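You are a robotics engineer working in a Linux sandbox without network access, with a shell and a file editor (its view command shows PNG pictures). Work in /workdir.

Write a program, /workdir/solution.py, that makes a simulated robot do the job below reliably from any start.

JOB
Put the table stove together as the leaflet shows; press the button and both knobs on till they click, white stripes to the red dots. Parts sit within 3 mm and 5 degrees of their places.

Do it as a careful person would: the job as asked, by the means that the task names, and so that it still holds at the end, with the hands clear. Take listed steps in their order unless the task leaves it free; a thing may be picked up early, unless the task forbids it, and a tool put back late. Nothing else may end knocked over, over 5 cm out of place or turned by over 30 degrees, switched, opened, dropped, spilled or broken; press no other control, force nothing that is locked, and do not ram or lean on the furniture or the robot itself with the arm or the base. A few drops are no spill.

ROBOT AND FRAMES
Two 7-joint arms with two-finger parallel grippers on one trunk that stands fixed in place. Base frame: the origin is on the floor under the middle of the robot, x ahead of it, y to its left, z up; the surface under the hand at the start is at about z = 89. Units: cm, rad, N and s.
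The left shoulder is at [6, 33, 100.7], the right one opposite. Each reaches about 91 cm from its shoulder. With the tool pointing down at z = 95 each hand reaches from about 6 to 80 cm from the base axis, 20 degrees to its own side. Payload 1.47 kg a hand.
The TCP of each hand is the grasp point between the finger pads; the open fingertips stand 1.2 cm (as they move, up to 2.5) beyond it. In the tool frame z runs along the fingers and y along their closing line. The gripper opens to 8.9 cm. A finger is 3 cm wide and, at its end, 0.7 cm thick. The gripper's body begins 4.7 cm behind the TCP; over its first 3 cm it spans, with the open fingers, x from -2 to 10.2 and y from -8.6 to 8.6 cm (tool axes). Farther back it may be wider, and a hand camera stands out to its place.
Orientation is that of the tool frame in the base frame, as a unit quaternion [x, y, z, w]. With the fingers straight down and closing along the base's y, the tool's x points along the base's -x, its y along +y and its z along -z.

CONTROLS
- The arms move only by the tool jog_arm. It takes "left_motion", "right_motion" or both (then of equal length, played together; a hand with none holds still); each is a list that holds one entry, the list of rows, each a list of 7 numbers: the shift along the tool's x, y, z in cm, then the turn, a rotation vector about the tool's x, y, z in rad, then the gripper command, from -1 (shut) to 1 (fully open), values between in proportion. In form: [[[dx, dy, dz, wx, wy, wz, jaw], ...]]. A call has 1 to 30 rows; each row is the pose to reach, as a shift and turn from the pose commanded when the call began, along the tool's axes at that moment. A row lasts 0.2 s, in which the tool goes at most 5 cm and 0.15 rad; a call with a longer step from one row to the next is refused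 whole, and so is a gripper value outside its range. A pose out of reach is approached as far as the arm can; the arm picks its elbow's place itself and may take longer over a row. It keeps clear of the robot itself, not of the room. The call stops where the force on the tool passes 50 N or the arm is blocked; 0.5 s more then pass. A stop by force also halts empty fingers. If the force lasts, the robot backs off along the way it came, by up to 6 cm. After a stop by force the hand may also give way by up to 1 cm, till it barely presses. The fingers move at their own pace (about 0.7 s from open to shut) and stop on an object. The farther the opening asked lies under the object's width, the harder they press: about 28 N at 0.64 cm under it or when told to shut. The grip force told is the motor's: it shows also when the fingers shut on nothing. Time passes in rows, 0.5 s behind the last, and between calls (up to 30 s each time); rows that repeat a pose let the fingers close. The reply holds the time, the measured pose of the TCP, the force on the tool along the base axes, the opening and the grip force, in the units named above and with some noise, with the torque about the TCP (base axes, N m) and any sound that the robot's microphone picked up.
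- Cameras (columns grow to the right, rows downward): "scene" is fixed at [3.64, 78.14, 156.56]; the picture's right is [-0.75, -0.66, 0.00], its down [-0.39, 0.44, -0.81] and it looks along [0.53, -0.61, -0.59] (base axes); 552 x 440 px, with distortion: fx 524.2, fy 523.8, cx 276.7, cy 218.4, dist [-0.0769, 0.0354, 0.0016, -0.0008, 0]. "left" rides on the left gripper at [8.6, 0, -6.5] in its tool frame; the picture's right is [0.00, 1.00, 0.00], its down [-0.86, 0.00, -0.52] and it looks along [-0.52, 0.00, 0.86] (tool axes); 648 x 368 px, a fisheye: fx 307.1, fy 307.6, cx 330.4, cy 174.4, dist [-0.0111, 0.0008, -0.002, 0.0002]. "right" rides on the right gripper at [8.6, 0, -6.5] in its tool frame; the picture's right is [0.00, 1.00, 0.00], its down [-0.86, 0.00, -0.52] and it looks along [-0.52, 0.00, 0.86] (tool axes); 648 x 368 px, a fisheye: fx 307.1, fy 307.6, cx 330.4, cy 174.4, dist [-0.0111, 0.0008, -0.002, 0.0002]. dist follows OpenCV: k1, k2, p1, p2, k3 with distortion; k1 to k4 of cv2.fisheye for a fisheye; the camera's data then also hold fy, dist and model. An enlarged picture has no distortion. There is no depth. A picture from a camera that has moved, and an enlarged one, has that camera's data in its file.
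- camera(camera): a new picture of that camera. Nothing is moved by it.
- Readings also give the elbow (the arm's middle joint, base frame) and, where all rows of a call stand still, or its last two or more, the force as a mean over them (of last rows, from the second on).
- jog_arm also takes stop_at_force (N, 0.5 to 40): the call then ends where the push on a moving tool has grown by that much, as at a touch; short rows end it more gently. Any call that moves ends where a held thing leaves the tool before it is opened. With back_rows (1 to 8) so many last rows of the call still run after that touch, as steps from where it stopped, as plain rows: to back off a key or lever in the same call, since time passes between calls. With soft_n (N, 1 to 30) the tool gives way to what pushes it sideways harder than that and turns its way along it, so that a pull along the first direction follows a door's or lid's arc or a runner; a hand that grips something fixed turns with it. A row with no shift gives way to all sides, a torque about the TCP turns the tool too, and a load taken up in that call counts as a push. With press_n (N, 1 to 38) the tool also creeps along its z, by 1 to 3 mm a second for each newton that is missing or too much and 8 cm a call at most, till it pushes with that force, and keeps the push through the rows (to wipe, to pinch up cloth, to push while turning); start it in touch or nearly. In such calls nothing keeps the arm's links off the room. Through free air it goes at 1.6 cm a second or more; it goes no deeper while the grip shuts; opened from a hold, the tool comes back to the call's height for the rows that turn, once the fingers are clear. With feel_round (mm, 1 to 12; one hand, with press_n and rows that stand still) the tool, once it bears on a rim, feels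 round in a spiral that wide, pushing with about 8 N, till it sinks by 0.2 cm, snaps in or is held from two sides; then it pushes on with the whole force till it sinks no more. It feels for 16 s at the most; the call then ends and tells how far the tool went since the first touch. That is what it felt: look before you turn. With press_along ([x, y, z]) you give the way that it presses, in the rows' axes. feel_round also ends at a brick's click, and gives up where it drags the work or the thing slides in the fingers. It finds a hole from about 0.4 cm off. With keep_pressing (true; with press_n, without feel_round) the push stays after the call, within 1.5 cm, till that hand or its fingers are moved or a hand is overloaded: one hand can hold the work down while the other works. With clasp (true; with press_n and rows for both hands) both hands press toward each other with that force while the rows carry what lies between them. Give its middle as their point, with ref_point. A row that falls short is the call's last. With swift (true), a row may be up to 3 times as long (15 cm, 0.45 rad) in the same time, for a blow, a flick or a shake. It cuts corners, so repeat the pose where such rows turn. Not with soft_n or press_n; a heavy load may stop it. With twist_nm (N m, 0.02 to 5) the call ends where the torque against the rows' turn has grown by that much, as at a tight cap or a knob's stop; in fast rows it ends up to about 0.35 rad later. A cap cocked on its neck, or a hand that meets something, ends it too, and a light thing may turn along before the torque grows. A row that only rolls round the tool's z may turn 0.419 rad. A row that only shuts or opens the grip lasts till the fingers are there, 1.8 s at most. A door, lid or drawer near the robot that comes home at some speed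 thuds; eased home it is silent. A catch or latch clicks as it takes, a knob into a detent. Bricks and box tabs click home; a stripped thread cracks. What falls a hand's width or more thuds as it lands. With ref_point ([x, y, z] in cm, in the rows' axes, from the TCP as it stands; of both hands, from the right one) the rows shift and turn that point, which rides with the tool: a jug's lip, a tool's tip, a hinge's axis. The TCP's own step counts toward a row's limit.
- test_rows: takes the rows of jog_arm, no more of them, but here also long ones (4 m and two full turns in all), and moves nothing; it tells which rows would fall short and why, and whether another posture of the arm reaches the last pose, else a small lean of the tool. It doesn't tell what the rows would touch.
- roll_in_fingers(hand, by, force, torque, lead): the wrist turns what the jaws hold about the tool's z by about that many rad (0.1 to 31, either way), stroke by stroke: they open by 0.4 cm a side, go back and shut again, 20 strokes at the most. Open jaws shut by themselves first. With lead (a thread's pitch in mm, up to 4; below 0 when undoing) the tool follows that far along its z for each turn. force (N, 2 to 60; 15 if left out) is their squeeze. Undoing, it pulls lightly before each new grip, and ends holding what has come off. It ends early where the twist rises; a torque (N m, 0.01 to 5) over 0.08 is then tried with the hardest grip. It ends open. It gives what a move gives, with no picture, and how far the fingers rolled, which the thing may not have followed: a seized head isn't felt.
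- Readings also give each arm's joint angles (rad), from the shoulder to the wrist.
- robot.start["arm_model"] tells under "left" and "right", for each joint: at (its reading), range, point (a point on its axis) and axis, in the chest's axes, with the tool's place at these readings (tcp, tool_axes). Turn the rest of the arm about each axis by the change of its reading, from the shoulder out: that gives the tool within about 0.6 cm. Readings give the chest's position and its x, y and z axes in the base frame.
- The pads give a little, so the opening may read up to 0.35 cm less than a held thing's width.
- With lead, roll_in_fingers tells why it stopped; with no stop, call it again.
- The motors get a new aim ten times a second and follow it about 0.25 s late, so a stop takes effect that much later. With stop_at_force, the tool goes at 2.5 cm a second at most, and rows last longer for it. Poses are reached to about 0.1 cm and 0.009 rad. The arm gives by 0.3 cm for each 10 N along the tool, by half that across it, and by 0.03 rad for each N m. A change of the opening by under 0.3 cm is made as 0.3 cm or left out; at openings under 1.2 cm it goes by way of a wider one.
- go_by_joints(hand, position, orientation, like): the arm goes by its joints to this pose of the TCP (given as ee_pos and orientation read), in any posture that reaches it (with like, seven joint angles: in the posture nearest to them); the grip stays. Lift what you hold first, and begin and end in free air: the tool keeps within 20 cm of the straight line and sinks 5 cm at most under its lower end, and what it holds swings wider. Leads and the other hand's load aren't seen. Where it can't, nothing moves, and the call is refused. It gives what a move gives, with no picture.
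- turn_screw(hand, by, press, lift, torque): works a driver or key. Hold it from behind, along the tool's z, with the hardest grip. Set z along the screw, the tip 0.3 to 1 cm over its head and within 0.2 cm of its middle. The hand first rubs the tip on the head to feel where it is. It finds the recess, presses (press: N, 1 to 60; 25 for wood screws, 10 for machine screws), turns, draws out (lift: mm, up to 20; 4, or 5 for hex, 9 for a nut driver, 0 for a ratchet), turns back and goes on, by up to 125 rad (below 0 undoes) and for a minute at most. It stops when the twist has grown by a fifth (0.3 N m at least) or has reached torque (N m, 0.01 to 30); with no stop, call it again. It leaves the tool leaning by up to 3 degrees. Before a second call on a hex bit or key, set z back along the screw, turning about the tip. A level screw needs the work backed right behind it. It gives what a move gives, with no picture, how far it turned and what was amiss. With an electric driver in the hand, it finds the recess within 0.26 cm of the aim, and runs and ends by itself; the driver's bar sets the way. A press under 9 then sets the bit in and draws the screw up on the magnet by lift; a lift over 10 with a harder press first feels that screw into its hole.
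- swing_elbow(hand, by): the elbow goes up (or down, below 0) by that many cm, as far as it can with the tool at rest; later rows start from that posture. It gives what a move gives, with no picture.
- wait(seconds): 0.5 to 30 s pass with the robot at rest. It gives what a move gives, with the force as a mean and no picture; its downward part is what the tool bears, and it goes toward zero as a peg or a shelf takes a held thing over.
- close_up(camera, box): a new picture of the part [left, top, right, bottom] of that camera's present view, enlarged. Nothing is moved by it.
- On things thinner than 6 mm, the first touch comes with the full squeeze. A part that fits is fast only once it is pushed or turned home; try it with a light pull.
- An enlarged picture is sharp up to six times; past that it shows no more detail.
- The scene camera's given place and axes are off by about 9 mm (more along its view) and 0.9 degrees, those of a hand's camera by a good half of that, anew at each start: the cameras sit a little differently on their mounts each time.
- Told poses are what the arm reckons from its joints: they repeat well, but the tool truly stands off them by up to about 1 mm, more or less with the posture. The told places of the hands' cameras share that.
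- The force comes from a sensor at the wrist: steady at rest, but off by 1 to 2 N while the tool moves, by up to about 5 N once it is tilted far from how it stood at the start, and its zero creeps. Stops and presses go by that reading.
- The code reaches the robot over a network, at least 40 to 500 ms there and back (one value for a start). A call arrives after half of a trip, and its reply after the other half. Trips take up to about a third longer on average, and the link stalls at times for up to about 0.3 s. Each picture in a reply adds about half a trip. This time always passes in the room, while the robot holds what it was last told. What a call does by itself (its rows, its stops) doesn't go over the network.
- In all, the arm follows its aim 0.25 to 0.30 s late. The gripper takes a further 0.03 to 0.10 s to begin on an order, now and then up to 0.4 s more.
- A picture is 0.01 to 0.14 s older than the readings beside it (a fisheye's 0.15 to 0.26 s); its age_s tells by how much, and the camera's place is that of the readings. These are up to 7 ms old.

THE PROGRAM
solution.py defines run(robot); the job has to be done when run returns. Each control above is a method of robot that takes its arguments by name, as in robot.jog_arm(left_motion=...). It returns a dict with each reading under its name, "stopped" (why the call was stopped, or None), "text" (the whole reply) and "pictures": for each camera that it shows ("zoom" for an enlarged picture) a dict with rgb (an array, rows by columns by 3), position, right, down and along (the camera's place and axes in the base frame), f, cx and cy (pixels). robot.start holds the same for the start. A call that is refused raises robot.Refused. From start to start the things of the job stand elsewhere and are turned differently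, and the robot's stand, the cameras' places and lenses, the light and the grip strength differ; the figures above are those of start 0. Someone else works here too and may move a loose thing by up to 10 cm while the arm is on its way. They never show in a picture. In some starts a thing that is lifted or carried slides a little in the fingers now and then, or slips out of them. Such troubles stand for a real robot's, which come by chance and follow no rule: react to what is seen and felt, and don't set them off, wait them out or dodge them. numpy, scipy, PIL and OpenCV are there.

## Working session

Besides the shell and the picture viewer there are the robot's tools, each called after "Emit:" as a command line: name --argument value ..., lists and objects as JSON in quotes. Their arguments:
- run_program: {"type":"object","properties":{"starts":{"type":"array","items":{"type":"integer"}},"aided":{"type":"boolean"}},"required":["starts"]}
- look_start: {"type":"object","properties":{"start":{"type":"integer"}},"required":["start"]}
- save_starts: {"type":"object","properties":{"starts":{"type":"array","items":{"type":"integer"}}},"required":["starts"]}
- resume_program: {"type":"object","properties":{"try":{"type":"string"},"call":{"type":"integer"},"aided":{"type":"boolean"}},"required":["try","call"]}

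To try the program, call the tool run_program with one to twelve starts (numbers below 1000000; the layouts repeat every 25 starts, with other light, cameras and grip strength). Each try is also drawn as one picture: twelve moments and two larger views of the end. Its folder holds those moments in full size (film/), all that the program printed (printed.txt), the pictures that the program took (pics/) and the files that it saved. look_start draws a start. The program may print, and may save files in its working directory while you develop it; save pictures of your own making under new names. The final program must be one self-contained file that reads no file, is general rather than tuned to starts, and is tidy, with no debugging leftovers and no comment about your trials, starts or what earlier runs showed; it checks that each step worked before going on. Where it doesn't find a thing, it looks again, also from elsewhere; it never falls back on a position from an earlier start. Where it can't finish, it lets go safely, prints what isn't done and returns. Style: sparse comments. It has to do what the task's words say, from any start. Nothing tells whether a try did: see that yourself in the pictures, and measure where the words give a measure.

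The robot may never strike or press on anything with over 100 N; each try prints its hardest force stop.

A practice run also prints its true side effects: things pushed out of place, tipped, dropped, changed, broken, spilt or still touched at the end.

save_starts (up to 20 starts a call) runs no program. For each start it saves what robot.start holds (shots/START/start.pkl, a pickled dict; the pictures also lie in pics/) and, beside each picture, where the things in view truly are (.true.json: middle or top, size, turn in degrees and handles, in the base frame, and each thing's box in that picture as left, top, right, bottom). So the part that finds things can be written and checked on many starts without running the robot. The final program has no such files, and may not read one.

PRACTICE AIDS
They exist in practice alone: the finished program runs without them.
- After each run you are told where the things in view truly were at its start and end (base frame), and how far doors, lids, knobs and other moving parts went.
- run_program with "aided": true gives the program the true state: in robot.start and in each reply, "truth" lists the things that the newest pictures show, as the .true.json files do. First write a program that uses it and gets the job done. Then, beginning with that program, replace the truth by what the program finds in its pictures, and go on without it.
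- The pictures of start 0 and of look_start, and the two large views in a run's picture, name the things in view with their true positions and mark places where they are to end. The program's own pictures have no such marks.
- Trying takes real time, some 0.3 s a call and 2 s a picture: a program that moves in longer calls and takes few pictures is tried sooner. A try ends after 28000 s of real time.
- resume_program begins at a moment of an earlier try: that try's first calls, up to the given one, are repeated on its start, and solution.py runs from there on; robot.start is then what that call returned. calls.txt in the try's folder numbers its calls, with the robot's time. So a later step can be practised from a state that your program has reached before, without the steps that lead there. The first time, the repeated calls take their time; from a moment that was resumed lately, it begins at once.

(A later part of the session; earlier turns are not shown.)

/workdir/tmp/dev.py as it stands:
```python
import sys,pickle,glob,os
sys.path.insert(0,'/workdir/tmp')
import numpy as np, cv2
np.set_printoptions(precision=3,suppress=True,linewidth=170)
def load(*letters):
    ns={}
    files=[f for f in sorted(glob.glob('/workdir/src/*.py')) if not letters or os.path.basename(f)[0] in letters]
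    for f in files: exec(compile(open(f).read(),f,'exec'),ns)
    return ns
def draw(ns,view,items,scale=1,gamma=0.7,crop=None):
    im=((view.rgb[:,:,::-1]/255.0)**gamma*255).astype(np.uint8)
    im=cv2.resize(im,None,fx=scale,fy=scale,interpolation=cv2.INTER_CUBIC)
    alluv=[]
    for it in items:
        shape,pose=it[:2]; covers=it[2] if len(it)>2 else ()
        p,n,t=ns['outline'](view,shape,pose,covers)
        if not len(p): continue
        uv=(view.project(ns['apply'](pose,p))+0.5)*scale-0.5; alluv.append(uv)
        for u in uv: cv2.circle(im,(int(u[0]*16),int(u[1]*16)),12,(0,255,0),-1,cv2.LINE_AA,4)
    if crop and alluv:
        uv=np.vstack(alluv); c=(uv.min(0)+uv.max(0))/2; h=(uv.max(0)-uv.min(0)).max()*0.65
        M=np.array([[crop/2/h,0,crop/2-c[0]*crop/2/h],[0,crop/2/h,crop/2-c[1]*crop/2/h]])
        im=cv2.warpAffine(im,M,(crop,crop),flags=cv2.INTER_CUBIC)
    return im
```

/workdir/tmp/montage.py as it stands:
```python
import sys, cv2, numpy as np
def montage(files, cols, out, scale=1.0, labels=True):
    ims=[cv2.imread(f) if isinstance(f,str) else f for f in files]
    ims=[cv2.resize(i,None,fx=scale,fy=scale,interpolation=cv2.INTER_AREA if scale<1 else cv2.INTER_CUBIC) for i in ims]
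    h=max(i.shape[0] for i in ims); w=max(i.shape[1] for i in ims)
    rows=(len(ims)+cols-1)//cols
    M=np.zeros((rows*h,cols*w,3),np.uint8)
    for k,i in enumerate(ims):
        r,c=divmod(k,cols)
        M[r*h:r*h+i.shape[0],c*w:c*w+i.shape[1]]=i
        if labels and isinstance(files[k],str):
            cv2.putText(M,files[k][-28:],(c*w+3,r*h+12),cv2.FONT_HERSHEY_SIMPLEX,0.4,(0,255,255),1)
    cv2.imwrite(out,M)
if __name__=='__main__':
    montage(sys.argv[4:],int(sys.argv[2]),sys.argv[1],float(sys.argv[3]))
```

View /workdir/tmp/m.png

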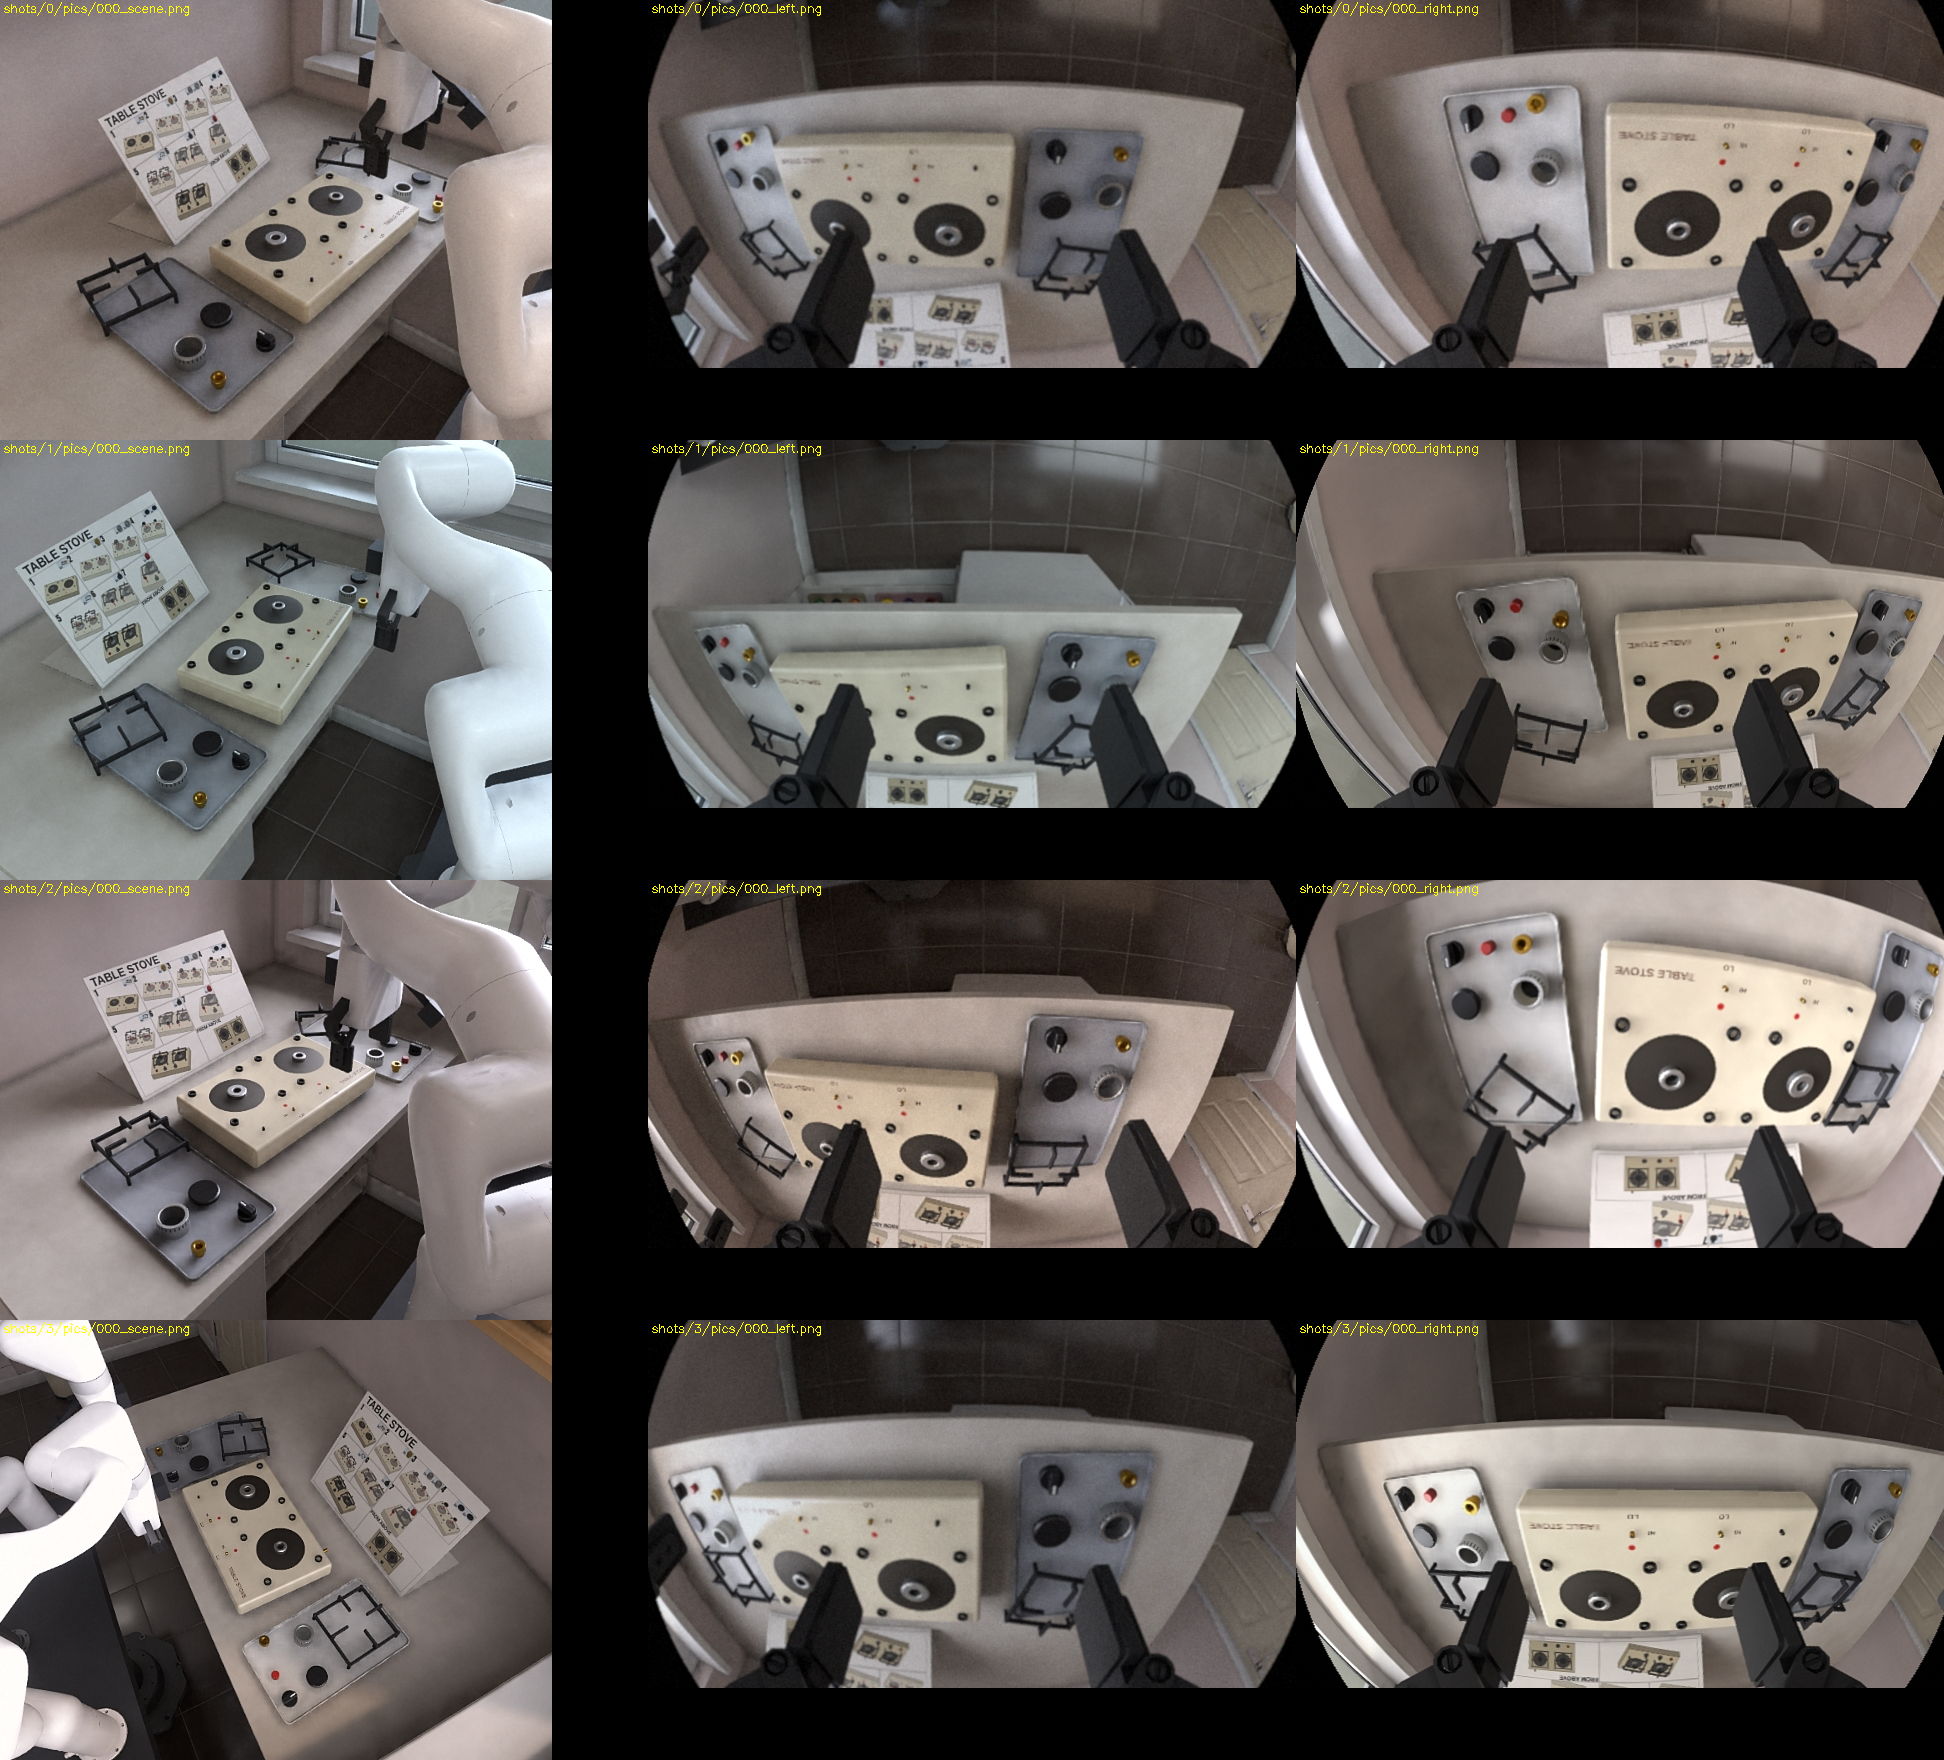

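```bash
cd /workdir; cat > tmp/lay.py <<'E'
from dev import *
import json
def truth(s):
    T={}
    for c in ['scene','left','right']:
        for t in json.load(open(f'/workdir/shots/{s}/pics/000_{c}.true.json'))['things']: T[(t['name'],tuple(t['centre']))]=t
    return list(T.values())
if __name__=='__main__':
  for s in range(12):
    T=truth(s); d=pickle.load(open(f'/workdir/shots/{s}/start.pkl','rb'))
    st=[t for t in T if t['name']=='table stove'][0]
    print(s,'stove',st['centre'],st['yaw'],'L',d['left_ee_pos'],d['left_orientation'],'R',d['right_ee_pos'],d['right_orientation'],d['chest position'])
    for sg in (1,-1):
        print('    ',' '.join(f"{t['name'].split()[-1]}({t['centre'][0]:.0f},{t['centre'][1]:.0f},{t['yaw']:.0f})" for t in sorted(T,key=lambda t:t['name'].split()[-1]) if t is not st and (t['centre'][1]-st['centre'][1])*sg>0))
E
cd tmp; python3 lay.py; python3 -c "
import pickle;d=pickle.load(open('/workdir/shots/0/start.pkl','rb'));print(d.keys());print(d['arm_model'])"
```

```text
0 stove [54.3, 8.6, 92.6] -91.0 L [31.05, 23.84, 126.07] [0.0, 1.0, 0.0, 0.0] R [38.35, -7.97, 119.64] [0.0, 1.0, 0.0, 0.0] [-0.01, 0.01, 100.72]
     crown(52,46,-90) grate(72,44,166) knob(44,36,-90) lid(55,37,111) tube(44,46,-90)
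     button(42,-24,-90) crown(50,-19,-90) grate(70,-26,-159) knob(42,-30,-90) lid(50,-29,-90) tray(56,-24,-90) tube(40,-19,-174)
1 stove [63.9, 9.1, 92.6] -86.0 L [31.28, 23.53, 119.81] [0.0, 1.0, 0.0, 0.0] R [37.91, -9.82, 121.78] [0.0, 1.0, 0.0, 0.0] [-0.01, 0.0, 100.7]
     crown(60,48,-95) grate(76,45,-23) knob(51,38,-95) lid(59,38,-95) tube(52,49,-95)
     button(51,-26,-84) crown(58,-21,-84) grate(82,-26,74) knob(52,-32,-84) lid(59,-30,-84) tray(64,-25,-84) tube(53,-19,106)
2 stove [58.0, 9.5, 92.6] -94.0 L [27.88, 27.53, 123.61] [0.0, 1.0, 0.001, 0.0] R [45.88, -6.01, 120.94] [0.0, 1.0, 0.0, 0.0] [0.01, -0.01, 100.69]
     crown(48,49,-92) grate(68,40,-96) knob(40,39,-92) lid(49,40,70) tube(41,50,-92)
     button(43,-24,-88) crown(49,-19,-17) grate(70,-25,136) knob(44,-30,-88) lid(51,-29,-88) tray(57,-24,-88) tube(43,-19,-88)
3 stove [60.7, -6.5, 92.6] -90.0 L [37.31, 11.81, 118.65] [0.001, 1.0, 0.0, 0.0] R [37.17, -12.34, 116.57] [0.0, 1.0, 0.0, 0.0] [0.0, -0.01, 100.71]
     crown(54,33,-87) grate(72,26,74) knob(47,22,-87) lid(56,23,133) tray(60,28,-87) tube(46,33,-87)
     button(49,-42,-85) crown(58,-37,-85) grate(70,-40,-85) knob(49,-48,-85) lid(57,-46,-85) tube(50,-34,-70)
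4 stove [61.7, 9.6, 92.6] -95.0 L [31.21, 23.68, 119.68] [0.0, 1.0, 0.0, 0.0] R [38.88, -4.79, 120.75] [0.0, 1.0, 0.0, 0.0] [0.0, 0.0, 100.72]
     crown(62,48,-91) grate(79,43,-21) knob(54,38,-91) lid(62,39,-91) tube(55,49,-91)
     button(53,-24,-91) crown(58,-18,1) grate(82,-26,-45) knob(53,-30,-91) lid(60,-29,-91) tube(53,-19,-91)
5 stove [59.6, 4.3, 92.6] -86.0 L [31.92, 22.69, 118.03] [0.0, 1.0, 0.0, 0.0] R [45.75, -7.02, 116.28] [-0.001, 1.0, 0.0, 0.0] [0.02, -0.01, 100.7]
     crown(54,41,-90) grate(76,36,-106) knob(47,31,-90) lid(55,33,-178) tray(60,36,-90) tube(47,42,-90)
     button(48,-31,-85) crown(55,-26,-85) grate(70,-31,30) knob(49,-37,-85) lid(56,-35,-85) tray(62,-30,-85) tube(47,-22,-161)
6 stove [57.2, 3.4, 92.6] -94.0 L [32.08, 22.5, 116.52] [0.0, 1.0, 0.0, 0.0] R [37.42, -11.58, 120.4] [0.0, 1.0, 0.0, 0.0] [-0.03, 0.01, 100.69]
     crown(55,43,-87) grate(78,39,55) knob(48,32,-87) lid(55,36,-2) tray(61,39,-87) tube(48,43,-87)
     button(50,-30,-87) crown(55,-25,-177) grate(72,-32,-136) knob(50,-36,-87) lid(58,-35,-87) tray(64,-30,-87) tube(48,-22,164)
7 stove [65.6, -1.8, 92.6] -94.0 L [33.84, 19.74, 122.57] [0.0, 1.0, 0.0, 0.0] R [38.09, -9.09, 122.17] [0.0, 1.0, 0.0, 0.0] [-0.0, 0.0, 100.7]
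     crown(60,38,-94) grate(77,36,-26) knob(52,28,-94) lid(60,28,-94) tube(53,39,-94)
     button(53,-36,-87) crown(60,-31,-87) grate(78,-38,-160) knob(53,-41,-87) lid(60,-40,-87) tube(51,-29,90)
8 stove [65.5, 4.0, 92.6] -90.0 L [34.24, 19.01, 122.53] [0.0, 1.0, 0.0, 0.0] R [38.2, -8.55, 119.47] [0.0, 1.0, 0.0, 0.001] [-0.0, -0.0, 100.71]
     crown(59,43,-91) grate(74,37,-134) knob(52,33,-91) lid(59,33,-91) tube(52,44,-91)
     button(52,-29,-90) crown(62,-26,89) grate(78,-33,-58) knob(52,-34,-90) lid(60,-34,-90) tube(48,-27,-86)
9 stove [62.4, 14.9, 92.6] -91.0 L [29.0, 26.34, 120.94] [0.0, 1.0, -0.001, 0.0] R [31.72, -4.51, 126.48] [0.0, 1.0, 0.0, 0.0] [0.01, -0.01, 100.72]
     crown(54,53,-94) grate(71,45,-17) knob(46,43,-94) lid(55,44,-66) tube(47,54,-94)
     button(47,-19,-90) crown(56,-15,-49) grate(68,-19,-90) knob(47,-24,-90) lid(54,-24,-90) tube(43,-8,-73)
10 stove [67.2, 8.1, 92.6] -93.0 L [30.51, 24.58, 122.62] [-0.001, 1.0, 0.0, 0.0] R [31.89, -2.77, 118.17] [0.0, 1.0, -0.001, 0.001] [-0.01, 0.0, 100.69]
     crown(58,47,-92) grate(81,43,53) knob(50,37,-92) lid(65,37,82) tube(51,48,-92)
     button(51,-28,-85) crown(63,-20,-146) grate(79,-28,-45) knob(52,-34,-85) lid(59,-33,-85) tube(48,-11,60)
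11 stove [62.3, 9.1, 92.6] -97.0 L [30.45, 24.66, 126.14] [-0.001, 1.0, 0.0, 0.001] R [38.8, -5.2, 121.02] [0.0, 1.0, 0.0, -0.001] [0.02, 0.01, 100.7]
     crown(53,48,-94) grate(69,46,45) knob(45,39,-94) lid(53,40,167) tube(46,50,-94)
     button(46,-24,-91) crown(53,-21,81) grate(74,-27,-107) knob(46,-30,-91) lid(53,-29,-91) tray(59,-24,-91) tube(47,-18,26)
dict_keys(['stopped', 'text', 't', 'left_ee_pos', 'left_orientation', 'left_contact_force', 'left_ft_torque', 'left_gripper_width', 'left_grasp_force', 'left_joint angles', 'left_elbow', 'right_ee_pos', 'right_orientation', 'right_contact_force', 'right_ft_torque', 'right_gripper_width', 'right_grasp_force', 'right_joint angles', 'right_elbow', 'chest position', 'chest axes', 'pictures', 'arm_model'])
{'left': {'at': [1.03219, -0.5311, -0.35587, 1.59558, -0.19949, 2.04134, -2.51118], 'range': [[-3.05433, 3.05433], [-2.02458, 2.05949], [-3.05433, 3.05433], [-0.05236, 3.15905], [-3.05433, 3.05433], [-1.65806, 3.10669], [-3.05433, 3.05433]], 'point': [[6.0, 33.0, 0.0], [6.0, 33.0, 0.0], [-1.61, 45.74, 25.26], [2.13, 43.04, 27.76], [24.91, 28.3, 50.05], [24.91, 28.3, 50.05], [31.05, 23.82, 40.35]], 'axis': [[0.0, 0.0, -1.0], [0.8584, 0.513, 0.0], [0.2598, -0.4348, -0.8622], [0.6505, 0.7387, -0.1765], [-0.7199, 0.5257, -0.4532], [0.5897, 0.8076, 0.0001], [0.0001, -0.0002, 1.0]], 'slides': [False, False, False, False, False, False, False], 'tcp': [31.05, 23.83, 25.37], 'tool_axes': [[-1.0, 0.0003, 0.0001], [0.0003, 1.0, 0.0002], [-0.0001, 0.0002, -1.0]]}, 'right': {'at': [0.5901, -0.14347, 0.05952, 1.5303, 0.00838, 1.75388, -2.49128], 'range': [[-3.05433, 3.05433], [-2.02458, 2.05949], [-3.05433, 3.05433], [-0.05236, 3.15905], [-3.05433, 3.05433], [-1.65806, 3.10669], [-3.05433, 3.05433]], 'point': [[6.0, -33.0, 0.0], [6.0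, -33.0, 0.0], [2.52, -35.33, 29.0], [6.66, -32.19, 29.75], [32.29, -12.6, 43.62], [32.29, -12.6, 43.62], [38.34, -7.99, 33.93]], 'axis': [[0.0, 0.0, 1.0], [-0.5564, 0.8309, 0.0], [-0.1188, -0.0795, 0.9897], [-0.6043, 0.7967, -0.0085], [0.7824, 0.5954, 0.1827], [-0.6055, 0.7958, -0.0002], [0.0007, 0.0002, -1.0]], 'slides': [False, False, False, False, False, False, False], 'tcp': [38.35, -7.99, 18.95], 'tool_axes': [[-1.0, -0.0001, -0.0007], [-0.0001, 1.0, 0.0002], [0.0007, 0.0002, -1.0]]}}
```

```bash
cd /workdir; cat tmp/ba7.py | head -90; ls runs/003_start0/pics | grep png; grep -n "" runs/005_start0/printed.txt | tail -30 | cut -c1-260
```

```text
from dev import *
ns=load('a','b','c','d'); globals().update(ns)
from scipy.spatial import cKDTree
from montage import montage
D={p['name']:p for p in pickle.load(open('/workdir/runs/005_start0/log.pkl','rb'))}
M={'left':np.array([-0.225,0.211,0.491,-0.007,-0.01,0.001]),'right':np.array([-0.329,-0.031,-0.671,0.005,0.001,0.002])}
def lathe(*prof,x=0,y=0,n=48): return np.vstack([ring(r,z,x,y,n) for r,z in prof])
def box(x0,x1,y0,y1,z0,z1,c):
    out=[]
    for k in range(3):
        d=[c,c,c]; d[k]=0
        out+=[[x,y,z] for x in(x0+d[0],x1-d[0]) for y in (y0+d[1],y1-d[1]) for z in (z0+d[2],z1-d[2])]
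    return np.array(out)
def fingers(p):
    T=rigid(p['pose'][1],p['pose'][0])
    return [apply(T,np.array([[x,k*y,z] for x in(-1.8,1.8) for y,z in ((3.9,1.6),(5.7,1.6),(3.9,-4),(7.4,-4))])) for k in(1,-1)]
def run(mk,G,names,pose,free=(1,1,0.05,0,0,0),reach=(14,10,7,5,4,4)):
    keys=list(G); g0=np.array(list(G.values()),float); n=len(g0)
    pics=[D[k] for k in names]; views=[View(p,M[p['hand']]) for p in pics]
    f=fit(views,mk(**G),pose,np.array(free)*[1,1,0,1,1,1],reach=0.4); pose=f.pose
    x=np.concatenate([g0,np.zeros(6),np.zeros(2*len(views))]); xp=x.copy()
    sp=np.concatenate([np.full(n,0.2),np.maximum(free,1e-6),np.full(2*len(views),0.02)])
    def cam(x,i): return views[i].pose@twist([*x[n+6+2*i:][:2],0,0,0,0])
    base=[v.pose.copy() for v in views]
    for it,rc in enumerate(reach):
        sh=mk(*x[:n]); T=pose@twist(x[n:n+6]); obs=[]
        for i,v in enumerate(views):
            P,N,Tn=outline(v,sh,T,fingers(pics[i])); uv=v.project(apply(T,P),cam(x,i)); off,w=find_edges(v,uv,N,Tn,rc)
            idx=cKDTree(sh.points).query(P)[1]
            obs.append((i,P-sh.points[idx],idx,N,(uv*N).sum(1)+off,w))
        def res(x):
            V=mk(*x[:n]).points; T=pose@twist(x[n:n+6])
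            return np.concatenate([((views[i].project(apply(T,V[idx]+d),cam(x,i))*N).sum(1)-t)*np.sqrt(w) for i,d,idx,N,t,w in obs])
        r0=res(x); J=np.column_stack([(res(x+1e-5*np.eye(len(x))[k])-r0)/1e-5 for k in range(len(x))]); dx=np.zeros(len(x))
        for k in range(10):
            r=r0+J@dx; w=1/(1+(r/(rc/6))**2)
            H=J.T@(J*w[:,None])+np.diag(1/sp**2); dx=-np.linalg.solve(H,J.T@(w*r0)+(x-xp)/sp**2)
        x=x+dx
    T=pose@twist(x[n:n+6])
    print(mk.__name__,np.median(np.abs(r0+J@dx)).round(2),dict(zip(keys,x[:n].round(3).tolist())),T[:3,3],Rotation.from_matrix(T[:3,:3]).as_rotvec())
    for i,v in enumerate(views): v.pose=cam(x,i)
    return [draw(ns,v,[(mk(*x[:n]),T,fingers(p))],gamma=0.55,crop=c) for v,p,c in zip(views,pics,[480]*9)]
def tube(r,z,rf,ri): return Shape([lathe((r,z),(r,2.16),(r-0.04,2.2)),lathe((rf-0.08,0),(rf,0.08),(rf,z))],[(ring(ri,2.2),'steel')],'brass')
def crown(r,ri,rj,c): return Shape([lathe((r,0),(r,3-c),(r-c,3))],[(ring(ri,3),'steel'),(ring(rj,2.9),'steel')],'steel')
def lid(r,z,c,ch,rs): return Shape([lathe((r,z),(r,1.5-ch),(r-c,1.5)),lathe((rs-0.1,0),(rs,0.1),(rs,z))],[(ring(r-c,1.5),'steel')])
def button(r,c,ch): return Shape([lathe((r,0),(r,1.5-ch),(r-c,1.5))],tone='red')
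def knob(r,h,l,w,s0,s1,sw): return Shape([lathe((r,0),(r,h-0.1),(r-0.1,h)),box(-l,l,-w,w,h-0.2,2.4,0.12)],[(np.array([[s0,-sw,2.41],[s1,-sw,2.41],[s1,sw,2.41],[s0,sw,2.41]]),'light')])
def grate(s,lr,lh,bw,b0,b1,a0,a1,aw,az,pw,p0,p1):
    S=[]
    one=[lathe((lr-0.1,0),(lr,0.1),(lr,lh-0.08),(lr-0.08,lh),x=s,y=s,n=16),box(s-bw,s+bw,-s,s,b0,b1,0.06),box(a0,a1,-aw,aw,az,5.2,0.06),box(p0,p1,-pw,pw,b1-0.1,az+0.1,0.06)]
    for k in range(4): S+=[apply(upright(0,0,0,k*np.pi/2),o) for o in one]
    return Shape(S)

G=dict(s=6.8,lr=0.4,lh=3.0,bw=0.33,b0=2.1,b1=2.85,a0=2.6,a1=7.1,aw=0.3,az=4.2,pw=0.3,p0=6.4,p1=7.1)
keys=list(G); g0=np.array(list(G.values())); g=g0.copy(); n=len(g)
pics=[D[k] for k in ['Lg0z','Lg1z','Lg2z']]; views=[View(p,M[p['hand']]) for p in pics]
T=rigid(rot([0.024,0.021,2.894]),[71.911,43.533,89.188])
for it in range(6):
    Js=[];rs=[];ws=[]
    for v,p in zip(views,pics):
        P,N,Tn=outline(v,grate(*g),T,fingers(p)); uv=v.project(apply(T,P)); off,w=find_edges(v,uv,N,Tn,6 if it<3 else 4)
        cols=[]
        for k in range(n):
            P2,N2,_=outline(v,grate(*(g+0.02*np.eye(n)[k])),T,fingers(p)); u2=v.project(apply(T,P2))
            d,j=cKDTree(np.hstack([u2,N2*8])).query(np.hstack([uv,N*8])); cols.append(np.where(d<3.5,((u2[j]-uv)*(N+N2[j])/2).sum(1)/0.02,0))
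        for k in range(6): cols.append(((v.project(apply(T@twist(1e-4*np.eye(6)[k]),P))-uv)*N).sum(1)/1e-4)
        Js.append(np.column_stack(cols)); rs.append(-off); ws.append(w)
    J=np.vstack(Js); r0=np.concatenate(rs); w0=np.concatenate(ws); dx=np.zeros(n+6); sp=np.r_[np.full(n,0.1),np.ones(6)]
    for k in range(8):
        w=w0/(1+((r0+J@dx)/0.7)**2); dx=-np.linalg.solve(J.T@(J*w[:,None])+np.diag(1/sp**2),J.T@(w*r0)+np.r_[g-g0,np.zeros(6)]/sp**2)
    g+=dx[:n]; T=T@twist(dx[n:])
    print(np.median(np.abs(r0)).round(2),dict(zip(keys,g.round(3).tolist())),T[:3,3])
000_left.png
000_right.png
000_scene.png
001_right.png
004_right.png
007_right.png
009_right.png
011_right.png
014_right.png
015_zoom.png
017_right.png
018_zoom.png
020_right.png
022_zoom.png
024_right.png
025_zoom.png
027_right.png
028_zoom.png
031_right.png
032_zoom.png
034_right.png
035_zoom.png
038_right.png
039_zoom.png
041_right.png
042_zoom.png
046_right.png
047_zoom.png
049_right.png
050_zoom.png
053_right.png
054_zoom.png
056_right.png
057_zoom.png
059_right.png
060_zoom.png
063_right.png
064_zoom.png
068_left.png
070_left.png
072_left.png
075_left.png
23:l 65.3 [54.99 39.36 99.75] [1.6 0. ] e [-0.03 -0.04  0.01] [-0.001  0.001 -0.001] F [0.3, 0.0, -0.2] w 8.88 0.0 el [13.21, 32.69, 129.63] [ 0.48  0.08 -0.63  1.88  0.05  1.2  -1.71]
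24:l 67.4 [51.73 24.42 98.99] [ 1.3  -0.25] e [ 0.01 -0.01 -0.05] [-0.004 -0.002 -0.001] F [0.5, -0.3, -0.4] w 8.88 0.1 el [10.31, 32.02, 130.1] [ 0.69 -0.03 -0.39  2.02 -0.28  1.17 -1.42]
25:l 69.8 [ 69.74  35.31 102.38] [1.3 0. ] e [ 0.04 -0.02 -0.01] [-0.001  0.002 -0.003] F [0.0, 0.0, -0.1] w 8.88 0.0 el [28.01, 30.41, 120.6] [ 0.23  0.68 -0.5   0.98  0.3   1.55 -2.02]
26:l 73.7 [ 71.35  43.74 106.3 ] [2.9 0.4] e [ 0.04 -0.03 -0.03] [ 0.002 -0.002 -0.001] F [0.6, -0.3, 0.1] w 8.88 0.1 el [22.59, 30.71, 125.31] [ 0.35  0.46 -0.76  1.4   0.58  1.09 -0.74]
27:l 78.4 [ 63.38  32.67 102.59] [ 0.9 -0.2] e [-0.01 -0.08 -0.05] [ 0.003  0.001 -0.001] F [0.3, 0.3, -0.2] w 8.88 0.0 el [17.72, 29.5, 127.78] [ 0.5   0.26 -0.49  1.62 -0.04  1.17 -2.2 ]
28:l 82.0 [ 35.09  44.98 114.98] [1.5 0. ] e [ 0.09 -0.02 -0.02] [-0.001  0.001 -0.001] F [0.2, 0.0, 0.1] w 8.88 0.0 el [-5.0, 39.92, 127.5] [ 0.37 -0.6  -0.48  1.97 -0.27  1.71 -1.72]
29:r 85.0 [ 44.99 -15.01 115.02] [-1.5  0. ] e [-0.01 -0.01  0.02] [-0.     0.003 -0.001] F [-0.5, 0.5, 0.0] w 8.88 0.1 el [7.41, -32.3, 130.4] [ 0.4  -0.13  0.03  1.65  0.    1.62 -1.21]
30:r 87.0 [ 40.21 -22.17 100.16] [-1.6  0. ] e [-0.01 -0.07  0.02] [-0.    -0.003  0.001] F [0.0, 0.2, -0.1] w 8.88 0.1 el [-0.1, -35.3, 129.69] [ 0.34 -0.4  -0.03  2.33 -0.01  1.21 -1.22]
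31:r 89.8 [ 30.69 -11.18  99.42] [-0.7  -0.25] e [ 0.05 -0.01 -0.02] [ 0.004 -0.001 -0.003] F [-0.3, 0.1, -0.4] w 8.88 0.0 el [-2.91, -38.21, 128.6] [ 0.64 -0.52  0.22  2.46 -0.15  1.18 -1.56]
32:r 92.6 [ 41.93 -26.54  99.71] [-1.6  0. ] e [ 0.01 -0.04 -0.03] [-0.004 -0.001 -0.   ] F [-0.1, 0.3, 0.0] w 8.88 0.0 el [0.61, -35.31, 129.9] [ 0.31 -0.38 -0.11  2.32 -0.05  1.19 -1.32]
33:r 95.4 [ 32.36 -15.52  99.  ] [-0.7  -0.25] e [ 0.02  0.05 -0.04] [-0.003 -0.001  0.   ] F [-0.6, 0.6, -0.5] w 8.88 0.1 el [-4.31, -39.2, 127.91] [ 0.6  -0.59  0.13  2.53 -0.19  1.17 -1.66]
34:r 98.2 [ 49.46 -22.02 100.51] [-1.6  0. ] e [ 0.04 -0.02 -0.03] [-0.001 -0.001  0.001] F [-0.2, 0.0, -0.4] w 8.88 0.0 el [8.48, -32.62, 130.39] [ 0.34 -0.09 -0.08  2.04 -0.01  1.2  -1.29]
35:r 101.1 [ 39.86 -11.12  99.88] [-0.7  -0.25] e [ 0.02 -0.05  0.04] [ 0.001 -0.002 -0.001] F [-0.2, 0.2, -0.2] w 8.88 0.2 el [2.9, -34.1, 130.3] [ 0.55 -0.29  0.14  2.27 -0.23  1.12 -1.66]
36:r 103.9 [ 49.47 -31.59  99.78] [-1.6  0. ] e [0.05 0.01 0.04] [0.    0.    0.004] F [-0.1, 0.1, 0.1] w 8.88 0.1 el [7.3, -33.78, 130.41] [ 0.25 -0.14 -0.2   2.1  -0.03  1.18 -1.49]
37:r 106.7 [ 39.86 -20.63  99.04] [-0.7  -0.25] e [0.02 0.04 0.  ] [-0.001 -0.001  0.002] F [-0.1, 0.0, -0.3] w 8.88 0.0 el [-1.68, -36.79, 129.2] [ 0.47 -0.47  0.01  2.46 -0.26  1.07 -1.85]
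38:r 109.5 [ 49.36   5.16 111.5 ] [-0.3  0. ] e [0.02 0.03 0.01] [ 0.     0.    -0.001] F [0.0, 0.4, -0.2] w 8.88 0.0 el [19.09, -22.51, 125.3] [ 0.63  0.42  0.13  1.06 -0.06  1.66 -2.09]
39:r 112.1 [ 51.61   7.59 111.47] [-1.2  0. ] e [-0.    0.02 -0.02] [ 0.002 -0.001  0.002] F [-0.2, 0.1, -0.1] w 8.88 0.1 el [22.3, -18.7, 121.1] [ 0.72  0.64  0.02  0.71 -0.01  1.79 -1.21]
40:   TEXT None ['right hand out of reach, approached as far as the arm can: row 4 (row 4: the arm is stretched; short by 0.3 cm and 0.07 rad)', "right joints allow a turn about the tool's z of: [3.84, -2.269]"]
41:r 113.8 [ 53.14   7.32 111.42] [-2.2  0. ] e [-2.12  0.22 -0.07] [ 0.    -0.005  0.564] F [-0.2, 0.3, -0.5] w 8.88 0.0 el [24.5, -17.1, 117.78] [ 0.72  0.78 -0.03  0.46  0.02  1.89 -0.8 ]
42:   TEXT None ['right hand out of reach, approached as far as the arm can: row 4 (row 4: the arm is stretched; short by 0.5 cm and 0.122 rad)', "right joints allow a turn about the tool's z of: [3.491, -2.618]"]
43:r 115.6 [ 53.91   6.35 111.35] [-3.1  0. ] e [-2.92  2.19 -0.14] [-0.002 -0.002  1.099] F [-0.3, 0.2, 0.1] w 8.88 0.0 el [25.79, -16.72, 115.79] [ 0.7   0.86 -0.06  0.32  0.04  1.96 -0.46]
44:r 118.3 [ 5.6780e+01 -8.0000e-02  1.0183e+02] [-1.2  0. ] e [-0.07  0.04 -0.05] [-0.002  0.001 -0.004] F [-0.2, 0.1, -0.3] w 8.88 0.0 el [21.21, -23.61, 124.5] [ 0.54  0.47  0.05  1.27 -0.02  1.41 -1.35]
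45:r 121.0 [ 44.92  19.92 105.07] [-2.3  0. ] e [-0.08 -0.08  0.07] [ 0.003 -0.003 -0.007] F [-0.2, 0.1, 0.3] w 8.88 0.0 el [21.89, -11.4, 113.7] [ 0.94  0.94 -0.02  0.38  0.02  1.82  0.1 ]
46:r 122.4 [ 51.96  24.99 105.02] [-2.3  0.3] e [-0.04 -0.01  0.02] [ 0.004  0.007 -0.001] F [0.4, 0.4, -0.3] w 8.88 0.1 el [22.39, -12.01, 113.9] [ 0.92  0.93 -0.04  0.5   0.03  1.41  0.06]
47:r 125.7 [ 44.88 -24.94 109.9 ] [-3.1  0. ] e [-0.12  0.06 -0.1 ] [0.006 0.004 0.002] F [-0.1, 0.2, -0.7] w 8.88 0.1 el [3.99, -36.3, 130.21] [ 0.58 -0.28 -0.32  1.94 -0.08  1.48  0.24]
48:r 128.5 [ 69.83 -27.94 104.93] [-3.1  0. ] e [-0.17  0.06 -0.07] [0.004 0.004 0.004] F [0.0, 0.4, -0.3] w 8.88 0.1 el [28.69, -28.8, 119.5] [ 0.28  0.73 -0.44  0.81  0.29  1.66 -0.08]
49:r 130.8 [ 78.9  -27.91 104.74] [-3.1  0.4] e [-0.1   0.09 -0.26] [ 0.     0.008 -0.003] F [0.0, 0.4, 0.0] w 8.88 0.1 el [27.59, -28.02, 120.6] [ 0.33  0.68 -0.44  1.04  0.32  1.08 -0.1 ]
50:r 134.2 [ 44.93 -44.82 104.96] [-3.1  0. ] e [-0.07  0.18 -0.04] [0. 0. 0.] F [-0.1, 0.6, -0.2] w 8.88 0.0 el [2.9, -37.4, 130.0] [ 0.38 -0.3  -0.59  2.06 -0.17  1.34 -0.18]
51:r 138.3 [ 44.82 -44.96 104.89] [-1.5  0. ] e [-0.18  0.04 -0.11] [ 0.001  0.004 -0.004] F [-0.5, 0.2, -0.2] w 8.88 0.0 el [2.52, -40.3, 129.3] [ 0.64 -0.37 -0.8   2.05 -0.26  1.37 -1.7 ]
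52:r 140.1 [ 39.9  -24.88 115.  ] [-1.5  0. ] e [-0.1   0.12  0.  ] [-0.     0.003 -0.006] F [-0.4, 0.2, -0.4] w 8.88 0.1 el [1.6, -39.72, 129.39] [ 0.75 -0.43 -0.37  1.9  -0.15  1.65 -1.24]
```

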